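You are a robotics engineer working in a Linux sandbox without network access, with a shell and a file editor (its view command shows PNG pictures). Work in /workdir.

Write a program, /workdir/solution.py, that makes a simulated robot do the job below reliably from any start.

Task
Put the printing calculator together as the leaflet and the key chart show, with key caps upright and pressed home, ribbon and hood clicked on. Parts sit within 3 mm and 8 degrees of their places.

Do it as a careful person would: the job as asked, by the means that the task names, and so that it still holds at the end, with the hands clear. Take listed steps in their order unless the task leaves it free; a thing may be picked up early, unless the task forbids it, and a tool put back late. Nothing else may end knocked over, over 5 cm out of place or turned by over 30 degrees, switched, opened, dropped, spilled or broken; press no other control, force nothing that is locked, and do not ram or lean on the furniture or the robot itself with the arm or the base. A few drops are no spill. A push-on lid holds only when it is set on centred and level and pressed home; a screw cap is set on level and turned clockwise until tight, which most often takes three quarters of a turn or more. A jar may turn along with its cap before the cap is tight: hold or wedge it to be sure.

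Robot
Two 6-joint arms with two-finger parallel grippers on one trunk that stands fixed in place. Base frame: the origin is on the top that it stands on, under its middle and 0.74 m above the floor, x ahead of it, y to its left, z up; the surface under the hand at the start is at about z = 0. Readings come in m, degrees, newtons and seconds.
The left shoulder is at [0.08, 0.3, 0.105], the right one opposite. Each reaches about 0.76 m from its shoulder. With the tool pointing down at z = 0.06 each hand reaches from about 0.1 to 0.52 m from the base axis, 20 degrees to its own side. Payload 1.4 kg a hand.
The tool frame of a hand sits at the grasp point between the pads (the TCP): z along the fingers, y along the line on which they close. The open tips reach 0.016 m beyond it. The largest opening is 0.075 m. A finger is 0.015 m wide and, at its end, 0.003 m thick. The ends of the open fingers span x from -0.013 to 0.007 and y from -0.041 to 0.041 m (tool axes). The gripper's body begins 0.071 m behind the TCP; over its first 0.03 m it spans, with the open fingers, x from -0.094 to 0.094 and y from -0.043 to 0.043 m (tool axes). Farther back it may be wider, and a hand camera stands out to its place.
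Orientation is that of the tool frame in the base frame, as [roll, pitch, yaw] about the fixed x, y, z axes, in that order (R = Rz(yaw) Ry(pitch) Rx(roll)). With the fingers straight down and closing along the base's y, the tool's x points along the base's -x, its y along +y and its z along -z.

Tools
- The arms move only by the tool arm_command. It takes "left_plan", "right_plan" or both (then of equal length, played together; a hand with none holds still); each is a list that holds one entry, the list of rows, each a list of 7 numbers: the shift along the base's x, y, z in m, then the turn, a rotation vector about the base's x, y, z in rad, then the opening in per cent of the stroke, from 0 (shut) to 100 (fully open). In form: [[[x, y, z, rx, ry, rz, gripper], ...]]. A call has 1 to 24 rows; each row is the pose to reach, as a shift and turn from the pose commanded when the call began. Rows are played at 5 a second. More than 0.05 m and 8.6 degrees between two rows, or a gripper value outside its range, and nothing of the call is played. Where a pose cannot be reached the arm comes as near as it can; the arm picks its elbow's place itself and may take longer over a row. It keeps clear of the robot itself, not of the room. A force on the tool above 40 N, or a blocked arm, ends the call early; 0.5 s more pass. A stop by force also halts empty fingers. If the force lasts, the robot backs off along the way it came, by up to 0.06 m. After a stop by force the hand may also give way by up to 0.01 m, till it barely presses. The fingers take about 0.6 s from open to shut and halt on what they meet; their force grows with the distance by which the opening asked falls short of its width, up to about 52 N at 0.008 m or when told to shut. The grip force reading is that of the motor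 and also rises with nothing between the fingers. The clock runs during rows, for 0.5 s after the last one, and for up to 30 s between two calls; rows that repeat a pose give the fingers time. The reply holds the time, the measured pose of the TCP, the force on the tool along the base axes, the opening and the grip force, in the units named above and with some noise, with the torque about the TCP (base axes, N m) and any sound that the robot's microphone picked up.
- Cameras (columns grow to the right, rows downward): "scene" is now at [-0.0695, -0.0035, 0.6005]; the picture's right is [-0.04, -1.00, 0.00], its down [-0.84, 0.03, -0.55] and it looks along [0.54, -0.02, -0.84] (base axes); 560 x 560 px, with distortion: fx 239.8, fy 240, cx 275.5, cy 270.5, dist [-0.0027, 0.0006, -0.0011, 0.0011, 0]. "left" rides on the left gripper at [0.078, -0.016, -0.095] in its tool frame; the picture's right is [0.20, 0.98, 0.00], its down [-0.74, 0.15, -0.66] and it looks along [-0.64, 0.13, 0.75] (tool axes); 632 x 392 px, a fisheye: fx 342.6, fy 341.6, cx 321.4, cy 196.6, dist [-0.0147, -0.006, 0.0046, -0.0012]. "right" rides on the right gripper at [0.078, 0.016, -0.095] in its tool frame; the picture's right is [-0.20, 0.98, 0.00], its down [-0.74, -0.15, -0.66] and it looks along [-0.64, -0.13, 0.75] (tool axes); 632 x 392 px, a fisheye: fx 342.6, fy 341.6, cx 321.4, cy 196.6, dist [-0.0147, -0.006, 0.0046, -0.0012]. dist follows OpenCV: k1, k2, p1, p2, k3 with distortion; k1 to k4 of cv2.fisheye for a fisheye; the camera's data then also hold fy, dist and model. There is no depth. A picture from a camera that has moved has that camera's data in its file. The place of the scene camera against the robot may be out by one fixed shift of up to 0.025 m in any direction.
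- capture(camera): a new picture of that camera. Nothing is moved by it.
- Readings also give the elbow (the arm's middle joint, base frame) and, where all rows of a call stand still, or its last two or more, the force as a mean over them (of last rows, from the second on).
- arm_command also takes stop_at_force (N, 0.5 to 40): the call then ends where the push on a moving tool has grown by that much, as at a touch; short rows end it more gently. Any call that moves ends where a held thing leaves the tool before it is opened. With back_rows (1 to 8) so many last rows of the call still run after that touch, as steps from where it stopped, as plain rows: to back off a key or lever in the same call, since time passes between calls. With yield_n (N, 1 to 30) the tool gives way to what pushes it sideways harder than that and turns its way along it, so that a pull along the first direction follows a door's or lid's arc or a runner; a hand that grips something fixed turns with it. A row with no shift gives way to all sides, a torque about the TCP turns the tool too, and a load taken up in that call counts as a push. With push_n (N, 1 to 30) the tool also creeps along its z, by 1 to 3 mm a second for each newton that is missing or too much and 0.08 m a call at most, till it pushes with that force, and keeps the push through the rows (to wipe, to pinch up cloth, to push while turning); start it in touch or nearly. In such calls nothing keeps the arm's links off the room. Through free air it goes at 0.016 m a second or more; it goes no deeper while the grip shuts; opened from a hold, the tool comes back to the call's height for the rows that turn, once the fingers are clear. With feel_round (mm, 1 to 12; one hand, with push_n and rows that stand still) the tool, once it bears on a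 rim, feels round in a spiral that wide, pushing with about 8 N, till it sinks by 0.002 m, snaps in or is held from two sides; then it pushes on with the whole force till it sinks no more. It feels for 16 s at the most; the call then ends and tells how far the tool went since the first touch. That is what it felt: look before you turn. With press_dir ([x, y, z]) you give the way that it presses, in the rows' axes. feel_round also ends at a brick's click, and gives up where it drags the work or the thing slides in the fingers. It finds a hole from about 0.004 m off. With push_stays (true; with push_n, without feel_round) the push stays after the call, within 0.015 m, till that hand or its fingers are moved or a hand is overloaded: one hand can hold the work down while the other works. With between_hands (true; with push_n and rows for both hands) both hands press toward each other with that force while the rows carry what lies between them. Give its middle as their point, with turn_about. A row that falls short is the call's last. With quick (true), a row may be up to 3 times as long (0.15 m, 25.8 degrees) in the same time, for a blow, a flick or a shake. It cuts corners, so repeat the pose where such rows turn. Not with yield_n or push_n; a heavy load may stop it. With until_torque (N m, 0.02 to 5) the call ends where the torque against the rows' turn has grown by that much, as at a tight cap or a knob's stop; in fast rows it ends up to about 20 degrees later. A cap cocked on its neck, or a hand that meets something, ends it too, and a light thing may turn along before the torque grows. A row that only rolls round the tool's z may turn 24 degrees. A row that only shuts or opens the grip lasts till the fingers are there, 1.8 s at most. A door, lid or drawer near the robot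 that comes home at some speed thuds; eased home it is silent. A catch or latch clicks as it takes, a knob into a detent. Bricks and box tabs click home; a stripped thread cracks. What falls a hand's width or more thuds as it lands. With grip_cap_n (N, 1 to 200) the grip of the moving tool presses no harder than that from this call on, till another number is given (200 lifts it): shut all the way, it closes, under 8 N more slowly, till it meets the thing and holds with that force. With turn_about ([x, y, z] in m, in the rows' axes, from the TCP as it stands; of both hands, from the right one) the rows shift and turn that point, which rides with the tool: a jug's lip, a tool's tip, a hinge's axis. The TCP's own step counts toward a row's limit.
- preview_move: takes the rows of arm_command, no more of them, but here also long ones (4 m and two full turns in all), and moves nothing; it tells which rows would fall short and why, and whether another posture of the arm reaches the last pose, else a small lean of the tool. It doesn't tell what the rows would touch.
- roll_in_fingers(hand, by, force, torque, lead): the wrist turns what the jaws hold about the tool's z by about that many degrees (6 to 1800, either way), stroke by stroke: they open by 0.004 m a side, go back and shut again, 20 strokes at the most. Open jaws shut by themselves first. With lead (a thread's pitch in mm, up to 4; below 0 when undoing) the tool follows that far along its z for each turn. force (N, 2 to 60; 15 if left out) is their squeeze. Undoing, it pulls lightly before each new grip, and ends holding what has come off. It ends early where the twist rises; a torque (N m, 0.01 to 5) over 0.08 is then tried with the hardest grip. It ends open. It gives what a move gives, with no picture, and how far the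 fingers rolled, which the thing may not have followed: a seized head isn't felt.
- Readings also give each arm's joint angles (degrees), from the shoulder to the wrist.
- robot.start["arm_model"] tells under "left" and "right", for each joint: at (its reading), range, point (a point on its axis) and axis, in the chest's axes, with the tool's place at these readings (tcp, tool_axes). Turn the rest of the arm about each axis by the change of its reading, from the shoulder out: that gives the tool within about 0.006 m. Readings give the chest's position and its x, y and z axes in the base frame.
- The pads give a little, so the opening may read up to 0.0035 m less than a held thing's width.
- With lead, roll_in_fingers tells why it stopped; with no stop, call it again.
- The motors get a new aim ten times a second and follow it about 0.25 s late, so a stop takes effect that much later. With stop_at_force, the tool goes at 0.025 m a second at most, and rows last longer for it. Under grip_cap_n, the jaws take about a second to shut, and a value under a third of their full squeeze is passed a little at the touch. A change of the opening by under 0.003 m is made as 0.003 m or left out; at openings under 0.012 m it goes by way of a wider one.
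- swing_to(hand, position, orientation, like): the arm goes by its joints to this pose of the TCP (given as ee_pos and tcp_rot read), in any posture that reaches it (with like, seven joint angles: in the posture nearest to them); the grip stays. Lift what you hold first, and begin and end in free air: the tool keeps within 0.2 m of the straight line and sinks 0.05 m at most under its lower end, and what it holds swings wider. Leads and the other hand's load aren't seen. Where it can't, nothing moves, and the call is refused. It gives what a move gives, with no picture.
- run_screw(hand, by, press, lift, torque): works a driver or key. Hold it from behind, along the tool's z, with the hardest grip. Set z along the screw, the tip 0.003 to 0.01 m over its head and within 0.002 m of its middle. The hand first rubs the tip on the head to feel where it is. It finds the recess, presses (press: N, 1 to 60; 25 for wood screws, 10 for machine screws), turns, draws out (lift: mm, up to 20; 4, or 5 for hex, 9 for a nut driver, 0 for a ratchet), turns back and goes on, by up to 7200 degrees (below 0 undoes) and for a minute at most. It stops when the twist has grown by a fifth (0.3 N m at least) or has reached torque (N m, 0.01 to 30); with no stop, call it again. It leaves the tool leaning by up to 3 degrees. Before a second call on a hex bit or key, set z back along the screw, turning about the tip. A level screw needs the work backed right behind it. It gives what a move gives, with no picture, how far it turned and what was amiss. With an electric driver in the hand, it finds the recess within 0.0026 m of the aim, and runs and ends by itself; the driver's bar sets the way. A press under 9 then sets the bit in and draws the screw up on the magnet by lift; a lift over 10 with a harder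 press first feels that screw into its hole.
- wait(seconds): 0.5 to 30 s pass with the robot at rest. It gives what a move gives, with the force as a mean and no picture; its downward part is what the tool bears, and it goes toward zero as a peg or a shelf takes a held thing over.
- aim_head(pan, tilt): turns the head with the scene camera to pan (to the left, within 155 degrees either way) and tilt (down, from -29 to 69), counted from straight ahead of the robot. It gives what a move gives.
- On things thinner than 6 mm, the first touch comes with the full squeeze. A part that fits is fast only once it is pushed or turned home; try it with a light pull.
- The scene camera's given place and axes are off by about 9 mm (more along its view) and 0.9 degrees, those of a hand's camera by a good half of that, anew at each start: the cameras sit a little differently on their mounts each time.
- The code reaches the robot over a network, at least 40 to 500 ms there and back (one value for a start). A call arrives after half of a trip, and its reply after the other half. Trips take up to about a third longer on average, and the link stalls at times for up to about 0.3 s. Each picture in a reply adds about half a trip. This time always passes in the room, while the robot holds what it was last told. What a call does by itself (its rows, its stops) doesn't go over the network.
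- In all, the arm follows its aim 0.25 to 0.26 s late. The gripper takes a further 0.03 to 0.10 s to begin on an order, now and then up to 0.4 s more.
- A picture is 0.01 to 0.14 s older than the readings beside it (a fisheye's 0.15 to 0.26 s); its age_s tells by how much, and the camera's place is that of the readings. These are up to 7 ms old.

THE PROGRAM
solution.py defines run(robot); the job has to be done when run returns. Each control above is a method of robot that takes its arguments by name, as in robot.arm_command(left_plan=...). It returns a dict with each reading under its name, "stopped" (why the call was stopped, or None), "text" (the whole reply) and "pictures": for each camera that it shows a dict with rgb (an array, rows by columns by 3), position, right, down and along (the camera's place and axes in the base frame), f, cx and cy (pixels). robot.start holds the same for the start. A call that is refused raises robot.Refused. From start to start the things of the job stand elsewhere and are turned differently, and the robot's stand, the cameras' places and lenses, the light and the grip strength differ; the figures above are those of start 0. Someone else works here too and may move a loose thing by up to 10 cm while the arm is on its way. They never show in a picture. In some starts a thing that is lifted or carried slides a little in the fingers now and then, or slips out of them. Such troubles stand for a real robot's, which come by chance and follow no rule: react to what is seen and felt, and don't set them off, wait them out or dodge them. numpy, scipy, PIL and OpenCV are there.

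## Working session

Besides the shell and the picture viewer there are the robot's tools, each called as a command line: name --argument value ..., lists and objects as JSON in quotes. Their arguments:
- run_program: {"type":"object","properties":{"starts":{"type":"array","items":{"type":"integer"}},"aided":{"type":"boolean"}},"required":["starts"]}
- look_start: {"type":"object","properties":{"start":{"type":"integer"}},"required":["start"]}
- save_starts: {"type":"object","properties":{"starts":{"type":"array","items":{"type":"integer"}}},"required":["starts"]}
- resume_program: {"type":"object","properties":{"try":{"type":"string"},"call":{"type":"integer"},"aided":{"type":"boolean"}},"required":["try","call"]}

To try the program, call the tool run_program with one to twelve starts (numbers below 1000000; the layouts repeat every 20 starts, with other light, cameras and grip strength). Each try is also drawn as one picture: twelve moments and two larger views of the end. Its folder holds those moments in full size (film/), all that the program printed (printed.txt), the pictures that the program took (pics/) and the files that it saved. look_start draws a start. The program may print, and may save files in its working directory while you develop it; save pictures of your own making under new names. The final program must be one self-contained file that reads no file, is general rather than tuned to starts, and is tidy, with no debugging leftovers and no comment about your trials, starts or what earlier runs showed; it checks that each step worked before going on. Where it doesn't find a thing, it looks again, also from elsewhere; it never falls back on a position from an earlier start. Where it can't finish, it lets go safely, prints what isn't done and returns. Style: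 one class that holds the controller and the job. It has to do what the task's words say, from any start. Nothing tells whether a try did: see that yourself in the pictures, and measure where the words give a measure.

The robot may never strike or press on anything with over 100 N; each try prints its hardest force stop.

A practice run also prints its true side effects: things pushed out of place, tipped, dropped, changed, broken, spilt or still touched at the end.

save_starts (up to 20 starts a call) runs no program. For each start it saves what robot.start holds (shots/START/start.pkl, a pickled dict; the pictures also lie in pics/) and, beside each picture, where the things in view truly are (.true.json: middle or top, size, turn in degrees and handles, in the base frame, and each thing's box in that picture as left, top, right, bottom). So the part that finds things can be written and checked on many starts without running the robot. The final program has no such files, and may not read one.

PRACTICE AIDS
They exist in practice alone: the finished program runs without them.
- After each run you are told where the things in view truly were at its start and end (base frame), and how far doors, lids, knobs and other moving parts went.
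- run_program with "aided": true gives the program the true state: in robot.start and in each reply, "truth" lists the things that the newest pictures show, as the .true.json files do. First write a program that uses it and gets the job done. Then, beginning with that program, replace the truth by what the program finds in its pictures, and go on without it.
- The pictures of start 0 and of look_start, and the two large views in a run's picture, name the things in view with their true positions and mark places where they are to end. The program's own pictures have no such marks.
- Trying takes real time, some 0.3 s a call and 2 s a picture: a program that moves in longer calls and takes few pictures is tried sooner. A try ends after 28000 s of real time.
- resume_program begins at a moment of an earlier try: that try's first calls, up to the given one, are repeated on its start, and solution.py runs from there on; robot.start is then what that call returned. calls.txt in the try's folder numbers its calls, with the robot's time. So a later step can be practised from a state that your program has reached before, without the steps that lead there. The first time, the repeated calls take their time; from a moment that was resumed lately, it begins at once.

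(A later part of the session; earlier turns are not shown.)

```bash
cd /workdir && sed -n 1,420p src/e_job.py
```

```text
# ---------------------------------------------------------------- the job

ATTEMPTS = 12
TRAVEL_HEIGHT = 130.0
SEARCH_VIEWS = [(x, y) for x in (-100, 30, -40, -170) for y in (240, -240, 130, -130, 360, -360, 0)]
REST_SPOTS = [(x, y) for x in (-90, -30, 30) for y in (190, 245, 300, -245, -290)]
QUARTERS = (0, 90, -90, 180)
DOWN = np.array([0.0, 0.0, -1.0, 0.0, 0.0, 0.0])


class Setback(Exception):
    """A step did not work."""


class CalculatorAssembly:
    """Finds the calculator and its loose parts with the cameras and fits the parts one by one."""

    def __init__(self, robot):
        self.robot, self.readings = robot, robot.start
        self.calculator, self.surroundings, self.parts = calculator_model(), room_model(), parts_in_order()
        self.world, self.room, self.sightings = np.eye(4), None, []
        self.scene_frame, self.scene_views = None, []
        self.oriented = self.clicked = False
        self.arms = [Record(hand=hand, side=side, grip=WIDEST, held=None, parked=False, eye=None,
                            chain=chain_of(robot.start['arm_model'][hand], np.array(robot.start['chest position'])),
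                            error=np.zeros(len(ERROR_SPREAD)), doubt=np.diag(ERROR_SPREAD ** 2))
                     for hand, side in (('left', 1), ('right', -1))]

    # ------------------------------------------------------------ what is known

    def opening(self, arm):
        return self.readings[arm.hand + '_opening'] * 1000

    def joints(self, arm):
        return np.radians(self.readings[arm.hand + '_joint angles'])[JOINTS]

    def reading(self, arm):
        """The tool's pose in the base frame, as the motors tell it."""
        position = np.array(self.readings[arm.hand + '_ee_pos']) * 1000
        return shifted(*position) @ turned(*self.readings[arm.hand + '_tcp_rot'])

    def tool(self, arm):
        """Where the tool is believed to be."""
        return inv(self.world) @ stepped(self.reading(arm), error_basis(arm.chain, self.joints(arm)) @ arm.error)

    def aim_for(self, arm, goal):
        """The reading at which the tool will be at the goal, with the joint angles and the room that they leave."""
        joints, _ = solve_joints(arm.chain, self.world @ goal)
        aim = stepped(self.world @ goal, -error_basis(arm.chain, joints) @ arm.error)
        joints, room = solve_joints(arm.chain, aim, joints)
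        return Record(pose=aim, joints=joints, room=room)

    def nearer_arm(self, x, y):
        return self.arms[0 if apply(self.world, [x, y, 0])[1] > 0 else 1]

    def outward(self, arm, T):
        """The level direction from the arm's shoulder to a pose."""
        return unit((T[:3, 3] - apply(inv(self.world), arm.chain.points[0])) * [1, 1, 0])

    def leaning(self, arm, T, degrees):
        """T turned so that what pointed down points that much away from the arm's shoulder."""
        return stepped(T, np.r_[0, 0, 0, np.radians(degrees) * np.cross(self.outward(arm, T), UP)])

    def fitted_parts(self, frame=np.eye(4)):
        return [(part.model, frame @ part.seat) for part in self.parts if part.fitted]

    def fixed_things(self):
        return [(self.surroundings, self.room), (self.calculator, np.eye(4))] + self.fitted_parts()

    def obstacles(self):
        return self.fixed_things() + [(seen.shape.model, seen.pose) for seen in self.sightings if seen.best > 0.7]

    # ------------------------------------------------------------ motion

    def rows(self, arm, steps):
        rows = [[*map(float, step[:3] / 1000), *map(float, step[3:]), arm.grip / WIDEST * 100] for step in steps]
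        return {arm.hand + '_plan': [rows]}

    def command(self, arm, steps, **options):
        """Plays steps from the pose last commanded, and attends to what is heard and felt meanwhile."""
        self.readings = self.robot.arm_command(**self.rows(arm, steps), **options)
        arm.parked, hold, text = False, arm.held, self.readings['text']
        if 'snap' in text or 'pop' in text:
            self.clicked = text.rfind('snap') > text.rfind('pop')
        if hold and self.opening(arm) < hold.width - 5:
            arm.held, hold.part.last_seen = None, self.tool(arm) @ hold.in_hand
            raise Setback(f'{hold.part.name} has slipped out of the fingers')
        if self.readings['stopped'] or 'out of reach' in text:
            raise Setback(self.readings['stopped'] or f'the {arm.hand} hand fell short')

    def set_grip(self, arm, opening, squeeze=200):
        arm.grip = min(opening, WIDEST)
        self.command(arm, [np.zeros(6)] * 4, grip_cap_n=squeeze)

    def move(self, arm, *goals, pace=35.0):
        """Takes the tool along straight lines through the goals."""
        path = [self.reading(arm)]
        for goal in goals:
            path += line(path[-1], self.aim_for(arm, goal).pose, pace)
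        for first in range(0, len(path) - 1, 23):
            steps = [step_between(path[first], T) for T in path[first + 1:first + 24]]
            self.command(arm, steps + steps[-1:])

    def halfway(self, arm, start, end):
        """The pose between two others; a wide turn goes round the way that the joints allow."""
        middle = stepped(start, step_between(start, end) / 2)
        if gap_between(start, end)[1] > 120:
            joints = (self.aim_for(arm, start).joints + self.aim_for(arm, end).joints) / 2
            middle[:3, :3] = (inv(self.world) @ forward(arm.chain, joints)[0])[:3, :3]
        return middle

    def within_reach(self, arm, goal):
        """The goal, leaning outward as far as the wrist needs to get there; or None."""
        goals = (self.leaning(arm, goal, lean) for lean in range(0, 45, 4))
        return next((T for T in goals if self.aim_for(arm, T).room > 5), None)

    def route(self, arm, goal):
        """Poses that lead up, across above everything on the table, and down to the goal."""
        start, end = (shifted(z=max(0, TRAVEL_HEIGHT - T[2, 3])) @ T for T in (self.tool(arm), goal))
        tops = [self.within_reach(arm, T) for T in (start, self.halfway(arm, start, end), end)]
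        return [T for T in tops if T is not None] + [goal]

    def travel(self, arm, goal):
        self.move(arm, *self.route(arm, goal))

    def carry(self, arm, goal):
        """Takes a held part across no higher than it must go, so that it would not fall far."""
        hold, start, scene = arm.held, self.tool(arm), self.obstacles()
        points = np.vstack([hand_points(hold.width), apply(hold.in_hand, hold.shape.model.points)])
        tallest = max([2 * p.half[2] for p in self.parts if not p.fitted and p is not hold.part] + [8])

        def lift_over(T):
            least = max(0, TRAY_FLOOR + tallest + 10 - apply(T, points)[:, 2].min())
            lifts = least + np.arange(0, 100, 5)
            return next((h for h in lifts if clearance(apply(T, points) + h * UP, scene) > 9), lifts[-1])

        middle = self.halfway(arm, start, goal)
        path = [start] + line(start, middle, 20) + line(middle, goal, 20)
        lifts = [lift_over(T) for T in path]
        path = [shifted(z=max(lifts[max(0, k - 1):k + 2])) @ T for k, T in enumerate(path)]
        self.move(arm, *[T for T in (self.within_reach(arm, T) for T in path) if T is not None], goal, pace=25)

    def can_go(self, arm, goal):
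        """Whether the arm gets to the goal, and a little nearer, without meeting the robot's own body."""
        self.make_way_for(arm)
        goals = self.route(arm, shifted(z=40) @ goal) + [shifted(*-6 * self.outward(arm, goal)) @ goal]
        steps = [step_between(self.reading(arm), self.aim_for(arm, T).pose) for T in goals]
        return 'fall short' not in self.robot.preview_move(**self.rows(arm, steps))['text']

    def rise(self, arm, height):
        self.move(arm, shifted(z=height) @ self.tool(arm), pace=12)

    def creep(self, arm, step, lift):
        """A small exact step: it ends by way of a lift, where a fading wiggle takes the stiction out of the joints."""
        wiggle = forward(arm.chain, self.joints(arm))[1] @ np.radians([1.2, 0, 0, 0, 1.5, 1.5])
        top = step - lift * DOWN
        steps = [-0.7 * max(top[2], 0) * DOWN]
        steps += [top + wiggle * share for share in (1, 1, -0.8, -0.8, 0.6, 0.6, -0.4, -0.4, 0.25, 0.25, -0.12)]
        self.command(arm, steps + [step - lift * share * DOWN for share in np.linspace(0.9, 0, 11) ** 1.3] + [step])

    def push_down(self, arm, force):
        """Pushes straight down and eases off again: each soft joint is wound up by just its share of the load."""
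        joints = self.joints(arm)
        T, J = forward(arm.chain, joints)
        windup = J.T @ (force * DOWN) / JOINT_STIFFNESS
        shares = (0.2, 0.4, 0.6, 0.8, 0.9, 1, 1, 1, 1, 0.75, 0.5, 0.25, 0, 0)
        self.command(arm, [step_between(T, forward(arm.chain, joints + share * windup)[0]) for share in shares])

    def park(self, arm):
        if not arm.parked:
            self.travel(arm, inv(self.world) @ shifted(260, 420 * arm.side, 150) @ downward(lean=10))
            arm.parked = True

    def make_way_for(self, arm):
        for other in self.arms:
            if other is not arm:
                self.park(other)

    # ------------------------------------------------------------ seeing

    def picture(self, camera):
        return view_of(self.robot.capture(camera=camera)['pictures'][camera])

    def look(self, arm):
        """A picture from the hand, with the calculator's frame and the fingers placed in the camera."""
        view = self.picture(arm.hand)
        view.frame = arm.eye @ inv(self.tool(arm))
        view.hiding = [(hand_model(self.opening(arm)), arm.eye)]
        return view

    def find_calculator(self):
        """Places the calculator's frame roughly, from the scene camera."""
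        for arm in self.arms:
            self.park(arm)
        for tilt in (57, 50, 64):
            self.robot.aim_head(pan=0, tilt=tilt)
            view = self.picture('scene')
            ahead = inv(view.read) @ shifted(350)
            starts = [T for yaw in spread(30, 6) for T in search(view, self.calculator, ahead @ turned(z=yaw), around(
                ahead, spread(150, 6), spread(240, 6), yaw=[yaw]), count=2, blur=1.5)]
            found = best_of(fit(view, self.calculator, T, self.fitted_parts(T), (40, 40, 15, 0.004, 0.004, 0.1), (5, 3))
                            for T in starts)
            if found.share > 0.55:
                self.move_frame(inv(self.world) @ view.read @ found.pose)
                self.room = np.eye(4) if self.room is None else self.room
                self.scene_frame, self.scene_views = found.pose, self.scene_views or [view]
                return
        raise Setback('the calculator is not to be seen')

    def move_frame(self, T):
        """Lets the calculator's frame follow the calculator, which is found at T."""
        T = shifted(*T[:2, 3]) @ turned(z=heading(T))
        self.world, self.room = self.world @ T, None if self.room is None else inv(T) @ self.room
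        for sighting in self.sightings:
            sighting.pose = inv(T) @ sighting.pose

    def calibrate_eye(self, arm):
        """Finds how the hand's camera sits on its mount, from the fingers in its picture."""
        nominal = inv(camera_mount(arm.side))
        shifts = twists(grid(spread(21, 1.5), spread(21, 1.5), spread(20, 4), [0], [0], [0])) @ nominal
        view, opening = view_of(self.robot.start['pictures'][arm.hand]), self.robot.start[arm.hand + '_opening'] * 1000
        for height in (150, 120, 90, None):
            hand = hand_model(opening)
            found = best_of(fit(view, hand, T, slack=(6, 6, 6, 0.01, 0.01, 0.01), prior=nominal, reaches=(8, 4, 3))
                            for T in search(view, hand, nominal, shifts, blur=3))
            if found.share > 0.6:
                arm.eye = found.pose
                return
            if height:
                self.travel(arm, shifted(-60, 240 * arm.side, height) @ downward(lean=20))
                view, opening = self.picture(arm.hand), self.opening(arm)
        raise Setback(f'the {arm.hand} camera does not show the fingers')

    def register(self, view, doubt=8):
        """Lines the view's frame up with the calculator, if it shows; a big correction needs a good match."""
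        hiding, wide = view.hiding + self.fitted_parts(view.frame), doubt > 10
        shifts = spread(doubt, 3 if wide else 2)
        guesses = around(view.frame, shifts, shifts, *((spread(12, 6), spread(2, 2)) if wide else ()))
        found = best_of(fit(view, self.calculator, T, hiding, reaches=(8, 5, 3))
                        for T in search(view, self.calculator, view.frame, guesses, hiding, 6 if wide else 2, 2.5))
        distance, angle = gap_between(inv(view.frame), inv(found.pose))
        share, count = (0.35, 80) if distance < 5.5 and angle < 2 else (0.55, 150)
        if found.share < share or found.count < count:
            return False
        view.frame = found.pose
        return True

    def learn(self, arm, view):
        """Learns the arm's errors from a registered view; a jump means that the calculator has moved."""
        tool = inv(view.frame) @ arm.eye
        distance, angle = gap_between(self.tool(arm), tool)
        if self.oriented and (distance > 7 or angle > 2.5):
            self.move_frame(self.tool(arm) @ inv(tool))
        H = error_basis(arm.chain, self.joints(arm))
        surprise = step_between(self.reading(arm), self.world @ tool) - H @ arm.error
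        gain = arm.doubt @ H.T @ np.linalg.inv(H @ arm.doubt @ H.T + np.diag(np.repeat([0.8, 0.003], 3) ** 2))
        arm.error, arm.doubt = arm.error + gain @ surprise, arm.doubt - gain @ H @ arm.doubt

    def look_near(self, arm):
        """A picture from the hand that is lined up with the calculator if the hand is near it."""
        view, (x, y) = self.look(arm), self.tool(arm)[:2, 3]
        if abs(x) < 150 and abs(y) < 125 and self.register(view):
            self.learn(arm, view)
        view.room = view.frame @ self.room
        view.hiding += [(self.calculator, view.frame), *self.fitted_parts(view.frame)]
        return view

    def calibrate_arm(self, arm):
        """Looks at the calculator from several sides to learn where the hand truly is."""
        seen = 0
        arm.error, arm.doubt = np.zeros(len(ERROR_SPREAD)), np.diag(ERROR_SPREAD ** 2)
        for x, y, yaw in ((-80, 70, 0), (-40, 0, 0), (-50, 40, -80), (-110, 30, -20), (-60, 110, -50), (-100, 0, 0)):
            goal = self.within_reach(arm, shifted(x, y * arm.side, TRAVEL_HEIGHT) @ downward(yaw * arm.side))
            if goal is not None and seen < 3:
                self.travel(arm, goal)
                view = self.look(arm)
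                if self.register(view, 10 if seen else 54):
                    self.learn(arm, view)
                    seen += 1
        if seen < 2:
            raise Setback(f'the {arm.hand} hand does not see the calculator')

    def orient(self):
        """Finds the calculator, tunes both arms to it and looks over the trays."""
        self.sightings = []
        self.find_calculator()
        for arm in self.arms:
            self.make_way_for(arm)
            if arm.eye is None:
                self.calibrate_eye(arm)
            self.set_grip(arm, WIDEST)
            self.calibrate_arm(arm)
            for x in (-100, -85, -70, -55):
                if self.survey(x, 240 * arm.side):
                    break
            self.survey(30, 240 * arm.side)
        self.oriented = True

    # ------------------------------------------------------------ finding the parts

    def scan(self, view, expected=()):
        """Notes the loose parts that stand upright in a picture, and returns these sightings."""
        fresh = sightings_in(view, [part for part in self.parts if not part.fitted], expected)
        self.sightings = distinct(fresh + self.sightings)
        return fresh

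    def survey(self, x, y):
        """Scans the table from above a place, with the fingers shut and out of the way, if a hand gets there."""
        arm = self.nearer_arm(x, y)
        goal = self.within_reach(arm, shifted(x, y, TRAVEL_HEIGHT) @ downward())
        if goal is None or x > apply(self.room, [BOARD_FOOT, y, 0])[0] - 60 or not self.can_go(arm, goal):
            return False
        arm.grip = 0
        self.travel(arm, goal)
        self.scan(self.look_near(arm))
        return True

    def likeliest(self, part):
        """The sighting that may best be the part, if any may."""
        def odds(s):
            return s.trust - 4 * (s.best - s.matches[part.name][0])
        return max((s for s in self.sightings if part.name in s.matches and odds(s) > 0.2), key=odds, default=None)

    def forget(self, T):
        self.sightings = [sighting for sighting in self.sightings if gap_between(sighting.pose, T)[0] > 10]

    def upright(self, part, sighting):
        """The part's pose in a sighting; of the turns that look alike, the one next to its turn on the calculator."""
        yaw = heading(sighting.pose) + sighting.matches[part.name][1]
        return shifted(*sighting.pose[:3, 3]) @ turned(z=(yaw + 45) % part.symmetry - 45)

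    def hover_over(self, hold):
        self.make_way_for(hold.arm)
        hold.part.tried.append((hold.arm.hand, hold.grasp))
        hold.arm.grip = min(hold.width + hold.spare, WIDEST)
        self.travel(hold.arm, shifted(z=30 + hold.shape.half[2]) @ hold.source @ hold.grasp)
        return self.look_near(hold.arm)

    def check_sighting(self, part, sighting):
        """Brings an open hand above a sighting; returns the hold if it is the part indeed."""
        self.forget(sighting.pose)
        source = part.last_seen = self.upright(part, sighting)
        hold = self.plan_fitting(part, source) or self.plan_setting_down(part, part, source)
        for seen in self.scan(self.hover_over(hold), [sighting]) if hold else ():
            if part.name in seen.matches and seen.matches[part.name][0] == seen.best > 0.62:
                hold.source = self.upright(part, seen)
                distance, angle = gap_between(source, hold.source)
                if distance < 8 and angle < 12:
                    self.forget(seen.pose)
                    return hold
        return None

    def views_of(self, place):
        """Pictures of a place from two sides, from close by."""
        views, scene, arm = [], self.obstacles(), self.nearer_arm(*place[:2])
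        for yaws in ((0, 20, -20), (-75, 75, -50, 50), (50, -50)):
            goals = (self.leaning(arm, shifted(*place), lean) @ shifted(z=height) @ downward(yaw * arm.side, 10)
                     for lean, yaw, height in grid((0, -10, 12, 24, 36), yaws, (60, 85, 110)))
            goal = next((T for T in goals if len(views) < 2 and self.aim_for(arm, T).room > 5
                         and clearance(apply(T, hand_points(0)), scene) > 10 and self.can_go(arm, T)), None)
            if goal is not None:
                arm.grip = 0
                self.travel(arm, goal)
                views.append(self.look_near(arm))
        return views

    def suspects(self, part):
        """Runs of places where the part may have got to: what is new to the scene camera, and where it last was."""
        for arm in self.arms:
            self.park(arm)
        view, scene, last = self.picture('scene'), self.fixed_things(), part.last_seen[:3, 3]
        view.frame = self.scene_frame
        found = [(score, resting_places(inv(view.frame)[:3, 3], sight, part, scene))
                 for score, sight in novelties(view, self.scene_views, part)]
        found.sort(key=lambda new: norm(new[1][0] - last) / 400 - new[0])
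        nearby = [places for _, places in found if norm(places[0] - last) < 300]
        return nearby[:4] + [resting_places(last + 100 * UP, -UP, part, scene)]

    def check_suspect(self, part, places):
        """Takes a close look at something that may be the part, tumbled; returns a hold to set it down better."""
        views = self.views_of(places.mean(0) + (part.half.max() - 8) * UP)
        found = tumbled_pose(views, part, places) if len(views) > 1 else None
        if found is None or found.share < 0.62 or clearance(found.pose[None, :3, 3], self.fixed_things()) < 2.5:
            return None
        for view in views:
            for seen in self.scan(view, [Record(pose=found.pose, shape=part)]):
                standing = found.flat or seen.matches.get(part.name, [0])[0] < seen.best
                if standing and seen.best > 0.7 and gap_between(seen.pose, found.pose)[0] < 8:
                    return None
        self.forget(found.pose)
        hold = self.plan_setting_down(part, found.shape, found.pose)
        if hold:
            self.hover_over(hold)
        return hold

    def follow_sightings(self, part):
        for _ in range(3):
            sighting = self.likeliest(part)
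            yield sighting and self.check_sighting(part, sighting)

    def search_for(self, part):
        """Looks for the part ever more widely, and yields what each look comes to: a hold, or None."""
        if not part.disturbed:
            yield from self.follow_sightings(part)
        for places in self.suspects(part) if part.last_seen is not None else ():
            yield self.check_suspect(part, places)
            yield from self.follow_sightings(part)
        for place in sorted(SEARCH_VIEWS, key=lambda place: part.last_seen is not None
                            and norm(part.last_seen[:2, 3] - place)):
            self.survey(*place)
            yield from self.follow_sightings(part)

    def approach(self, part):
        """Finds the part, wherever and however it lies, and returns a hold with the open hand above it."""
        for hold in filter(None, self.search_for(part)):
            return hold
        part.searches, self.oriented = part.searches + 1, False
        raise Setback(f'{part.name} is not to be found within reach')

    # ------------------------------------------------------------ planning
```

```bash
cd /workdir && sed -n 420,720p src/e_job.py
```

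```text
    # ------------------------------------------------------------ planning

    def ease(self, arm, T):
        """A score for how easily the arm gets to a tool pose from above."""
        room = min(self.aim_for(arm, shifted(z=height) @ T).room for height in (0, 45))
        return min(room, 10) / 2 if room > 2 else -np.inf

    def holds_on(self, part, shape, source, yaws, leans, tips):
        """The ways in which either arm may take a part, or its stand-in, with its camera in sight of it."""
        scene = self.obstacles()
        for grasp, width, awkward in grasps_on(shape, yaws, leans, tips):
            T = source @ grasp
            free, spare = max((freedom(T, (width - 2, width + spare / 2, width + spare), scene) + spare / 3, spare)
                              for spare in (24, 16, 10))
            for arm in self.arms if T[2, 2] < -0.78 and np.isfinite(free) else ():
                sight_line = np.linspace((T @ inv(arm.eye))[:3, 3], source[:3, 3], 12)[:-1]
                again = sum(hand == arm.hand and gap_between(grasp, tried)[1] < 8 for hand, tried in part.tried)
                merit = free + self.ease(arm, T) - awkward - 4 * again + 2 * (arm.side * source[1, 3] > 0)
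                if np.isfinite(merit) and clearance(sight_line, scene) > 2:
                    yield Record(part=part, shape=shape, arm=arm, source=source, grasp=grasp, width=width,
                                 spare=spare, merit=merit)

    def best_hold(self, holds):
        """Of holds with their targets, the best one that keeps clear of the robot's body; or None."""
        holds = sorted((hold for hold in holds if np.isfinite(hold.merit)), key=lambda hold: -hold.merit)
        return next((hold for hold in holds[:60]
                     if all(self.can_go(hold.arm, T @ hold.grasp) for T in (hold.source, hold.target))), None)

    def plan_fitting(self, part, source):
        """A hold that suits both where the part stands and its seat."""
        yaws, scene = (90, -90) if part.rolls else QUARTERS, self.obstacles()
        holds = list(self.holds_on(part, part, source, yaws, (0, 5, 10, 20, 30), [part.tips, part.tips + 2]))
        for hold in holds:
            hold.target, T = part.seat, part.seat @ hold.grasp
            hold.merit += self.ease(hold.arm, T) + freedom(T, (hold.width - 2, hold.width + 7), scene)
        return self.best_hold(holds)

    def plan_setting_down(self, part, shape, source):
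        """A hold that brings the part to a free spot on a tray, and nearer to upright and straight than it is."""
        holds = list(self.holds_on(part, shape, source, QUARTERS, spread(48, 12), [part.tips, part.tips + 4]))
        spots = [shifted(*apply(self.room, [x, y, TRAY_FLOOR])) for x, y in REST_SPOTS]
        spots = sorted((T for T in spots if all(gap_between(s.pose, T)[0] > norm(s.shape.half) + norm(part.half) + 15
                                                for s in self.sightings)), key=lambda T: gap_between(source, T)[0])
        turns, scene, plans = [downward(*turn) for turn in grid((0, 90, -90), spread(36, 12))], self.obstacles(), []
        for arm in self.arms:
            for turn in turns:
                ends = (T @ shifted(z=9) @ turn @ shifted(*-PAD) for T in spots)
                end = next((T for T in ends if freedom(T, (17, 41), scene) > 6 and self.ease(arm, T) > 2), None)
                for hold in [hold for hold in holds if hold.arm is arm and end is not None]:
                    target = end @ inv(hold.grasp)
                    target[2, 3] += TRAY_FLOOR - apply(target, shape.model.solids[0].corners)[:, 2].min()
                    merit = hold.merit - work_left(shape, target) - gap_between(source, target)[0] / 50
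                    plans.append(Record(**{**vars(hold), 'target': target, 'merit': merit}))
        return self.best_hold(plans)

    # ------------------------------------------------------------ picking up and setting down

    def reach_down(self, arm, goal, pace):
        push = self.readings[arm.hand + '_ft_force'][2]
        self.move(arm, goal, pace=pace)
        if self.readings[arm.hand + '_ft_force'][2] > max(push, 0) + 9:
            raise Setback(f'the {arm.hand} hand has come down on something')

    def straddle(self, hold):
        """Lowers the open fingers round the part and centres them by sight; returns what they still miss by."""
        arm, part, shape, source = hold.arm, hold.part, hold.shape, hold.source
        self.reach_down(arm, shifted(z=2 * shape.half[2] + 4) @ source @ hold.grasp, 12)
        for tolerance in (1, 1.3, 1.6, 2):
            self.reach_down(arm, source @ hold.grasp, 8)
            view = self.look(arm)
            guess = view.frame @ hold.source
            found = locate(view, shape, guess, poses_near(guess, 7), (1.5, 1.5, 1.5, 0.01, 0.01, 0.2))
            if found.share < 0.6 and min(found.share, found.match) < 0.4 or misread(view, shape, found, self.parts):
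                raise Setback(f'{part.name} does not lie between the fingers')
            source = inv(view.frame) @ found.pose
            miss = untwist(inv(self.tool(arm)) @ source @ hold.grasp)
            if (np.abs(miss) < tolerance * np.array([2.2, 4, 1.8, 1, 1, 0.08])).all():
                hold.source = source
                return miss
        raise Setback(f'the fingers do not get round {part.name}')

    def pick_up(self, hold):
        arm, part, shape = hold.arm, hold.part, hold.shape
        if not part.disturbed:
            self.scene_views[1:] = [self.picture('scene')]
        part.last_seen, part.disturbed, self.clicked = hold.source, True, False
        try:
            miss = self.straddle(hold)
        except Setback:
            self.rise(arm, 40)
            raise
        hold.in_hand = shifted(z=-part.rides) @ twist(miss * [1, 0, 1, 0, 1, 0]) @ inv(hold.grasp)
        self.set_grip(arm, 0, part.squeeze)
        if abs(self.opening(arm) - hold.width + 1) > (3 if hold.target is part.seat else 5):
            self.let_go(hold)
            raise Setback(f'{part.name} is askew between the fingers')
        arm.held, gripped = hold, self.opening(arm)
        self.rise(arm, max(20, shape.half[2] + 4))
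        if part.rolls and self.opening(arm) < gripped - 0.6:
            self.rise(arm, -10)
            self.let_go(hold)
            raise Setback(f'{part.name} is sliding out of the fingers')

    def let_go(self, hold):
        self.command(hold.arm, [-4 * DOWN] * 3)
        hold.arm.held = None
        self.set_grip(hold.arm, max(hold.width, self.opening(hold.arm)) + 9)
        self.rise(hold.arm, 35)

    def set_down(self, hold, target):
        goal = target @ inv(hold.in_hand)
        self.carry(hold.arm, shifted(z=20) @ goal)
        self.move(hold.arm, shifted(z=-3) @ goal, pace=5)
        hold.part.last_seen = target
        self.let_go(hold)

    # ------------------------------------------------------------ fitting

    def held_pose(self, hold, view):
        """The held part's pose in the camera. A picture tells its bearing well, but hardly its distance."""
        eye, part = hold.arm.eye, hold.part
        expected = eye @ hold.in_hand
        sight = unit(expected[:3, 3]) @ expected[:3, :3]
        slack = np.diag(np.repeat([4, 0.03], 3) ** 2)
        slack[:3, :3] -= (4 ** 2 - 0.3 ** 2) * np.outer(sight, sight)
        found = locate(view, part, expected, eye @ around(np.eye(4), spread(4, 1)) @ hold.in_hand, slack)
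        if found.share + found.match < 1.1 or gap_between(expected, found.pose)[0] > 2:
            depths = spread(9, 1) * max(1, part.half[2] / 12)
            slides = twists(grid(spread(6, 2), [0], depths, [0], np.radians(spread(30, 6)), [0]))
            guesses = eye @ shifted(*PAD) @ slides @ shifted(*-PAD) @ hold.in_hand
            slid = locate(view, part, expected, guesses, (1, 1, 5, 0.1, 0.1, 0.05))
            if slid.share + slid.match > max(0.8, found.share + found.match - 0.1):
                found, hold.in_hand = slid, inv(eye) @ slid.pose
        if found.share + found.match < 0.8:
            raise Setback(f'{part.name} is not to be seen between the fingers')
        return found.pose

    def watch(self, hold):
        """A registered view, with the poses of the tool and of the held part against the calculator."""
        view = self.look(hold.arm)
        held = self.held_pose(hold, view)
        view.hiding.append((hold.part.model, held))
        if not (self.register(view) or self.register(view, 30)):
            self.oriented = False
            raise Setback('the calculator is not where it was')
        view.hiding.pop()
        view.tool, view.part = inv(view.frame) @ hold.arm.eye, inv(view.frame) @ held
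        return view

    def feel_depth(self, hold, view):
        """The part stands on its mount's rim: that known height tells how far from the camera it really is."""
        sight = unit((view.part - inv(view.frame))[:3, 3])
        farther = np.clip((hold.part.seat[2, 3] + hold.part.entry - view.part[2, 3]) / sight[2], -4, 4)
        view.part = shifted(*farther * sight) @ view.part
        hold.in_hand = inv(view.tool) @ view.part

    def set_on(self, hold):
        """Lines the part up over its mount, lowers it and presses; where it lands on the rim, it tries again."""
        arm, part = hold.arm, hold.part

        def step_to(height):
            return step_between(view.tool, shifted(z=height) @ part.seat @ inv(view.part) @ view.tool)

        def offset():
            return (view.part - part.seat)[:3, 3]

        self.carry(arm, shifted(z=part.hover + 12) @ part.seat @ inv(hold.in_hand))
        view, level, stalls = self.watch(hold), None, 0
        self.learn(arm, view)
        for attempt in range(14):
            miss = norm(offset()[:2])
            lowering = level is not None or attempt > 0 and miss < 2
            target = (part.gate or -5) if lowering else part.hover
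            step = step_to(target) * np.where(DOWN, 1, 1 if miss > 3 else 0.8)
            if level is not None:
                step[2] = target - level
            self.creep(arm, step, part.hover + 10 - target)
            view, level = self.watch(hold), target if lowering else None
            if lowering and part.gate and offset()[2] < part.gate + 4:
                self.command(arm, [step_to(-5) * share for share in np.linspace(0.1, 1, 12)] + [step_to(-5)])
                view, level = self.watch(hold), -5
            if (self.clicked or lowering and offset()[2] < 0.6 * part.entry) and self.press_home(arm, part):
                return
            if lowering and offset()[2] < 0.4 * part.entry:
                stalls += 1
            elif lowering and not part.gate:
                self.feel_depth(hold, view)
            if stalls > 1:
                return
        raise Setback(f'{part.name} does not go onto its mount')

    def press_home(self, arm, part):
        for force in (part.press, part.press + 8) if part.press else ():
            self.push_down(arm, force)
            if self.clicked:
                break
        return self.clicked or not part.press

    def press_with_tips(self, hold):
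        """Presses on top of a part that stands on its mount, with the fingers shut."""
        arm, part = hold.arm, hold.part
        goal = part.seat @ pose(hold.grasp[:3, :3], part.half[2] * UP) @ shifted(*-TIP)
        self.set_grip(arm, 0)
        self.move(arm, shifted(z=12) @ goal, pace=8)
        self.look_near(arm)
        self.creep(arm, step_between(self.tool(arm), shifted(z=-4) @ goal), 20)
        self.press_home(arm, part)
        self.rise(arm, 35)

    def sits_right(self, view, part):
        seat = view.frame @ part.seat
        view = Record(**{**vars(view), 'hiding': [thing for thing in view.hiding if thing[0] is not part.model]})
        found = locate(view, part, seat, poses_near(seat, 4), (3, 3, 1, 0.03, 0.03, 0.1))
        distance, angle = gap_between(seat, found.pose)
        return (found.share + found.match > 0.9 and distance < 3 and angle < 8
                and not misread(view, part, found, self.parts))

    def is_in_place(self, part, views):
        """Whether the part shows on its seat, in these views or else from close by."""
        return (any(self.sits_right(view, part) for view in views)
                or any(self.sits_right(view, part) for view in self.views_of(part.seat[:3, 3])))

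    def fit_part(self, hold):
        """Puts the held part on, lets go of it, and makes sure that it has clicked and sits as it should."""
        part = hold.part
        try:
            self.set_on(hold)
        except Setback:
            if not self.clicked:
                raise
        part.last_seen = part.seat
        self.let_go(hold)
        seated = self.is_in_place(part, [self.look_near(hold.arm)])
        if seated and part.press and not self.clicked:
            self.travel(hold.arm, shifted(z=35) @ part.seat @ hold.grasp)
            self.press_with_tips(hold)
            seated = self.clicked and self.is_in_place(part, [self.look_near(hold.arm)])
        part.fitted = seated

    # ------------------------------------------------------------ the whole job

    def attempt(self, step, *arguments):
        """Takes a step that may fail."""
        try:
            step(*arguments)
        except (Setback, self.robot.Refused) as setback:
            print('setback:', setback)

    def free_hands(self):
        for hold in [arm.held for arm in self.arms if arm.held]:
            self.set_down(hold, hold.source)

    def install(self, part):
        """Fetches the part and fits it; where no hold suits its seat, it is set down in a better posture instead."""
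        self.free_hands()
        if not self.oriented:
            self.orient()
        hold = self.approach(part)
        self.pick_up(hold)
        if hold.target is part.seat:
            self.fit_part(hold)
        else:
            self.set_down(hold, hold.target)

    def inspect(self):
        """Looks the calculator over once more; the ribbon is out of sight under the hood."""
        views = self.views_of(np.array([-50.0, 0.0, 60.0]))
        for part in self.parts[1:]:
            if not self.is_in_place(part, views):
                part.fitted, part.last_seen = False, part.seat

    def fit_all(self):
        for part in self.parts:
            for _ in range(ATTEMPTS):
                if not part.fitted and part.searches < 2:
                    self.attempt(self.install, part)
            if not part.fitted:
                raise Setback(f'{part.name} could not be fitted')

    def work(self):
        self.fit_all()
        self.attempt(self.inspect)
        self.fit_all()

    def assemble(self):
        self.attempt(self.work)
        self.attempt(self.free_hands)
        for arm in self.arms:
            self.attempt(self.park, arm)
        missing = [part.name for part in self.parts if not part.fitted]
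        print('not done, still to be fitted: ' + ' '.join(missing) if missing else 'the calculator is put together')


def run(robot):
    CalculatorAssembly(robot).assemble()
```

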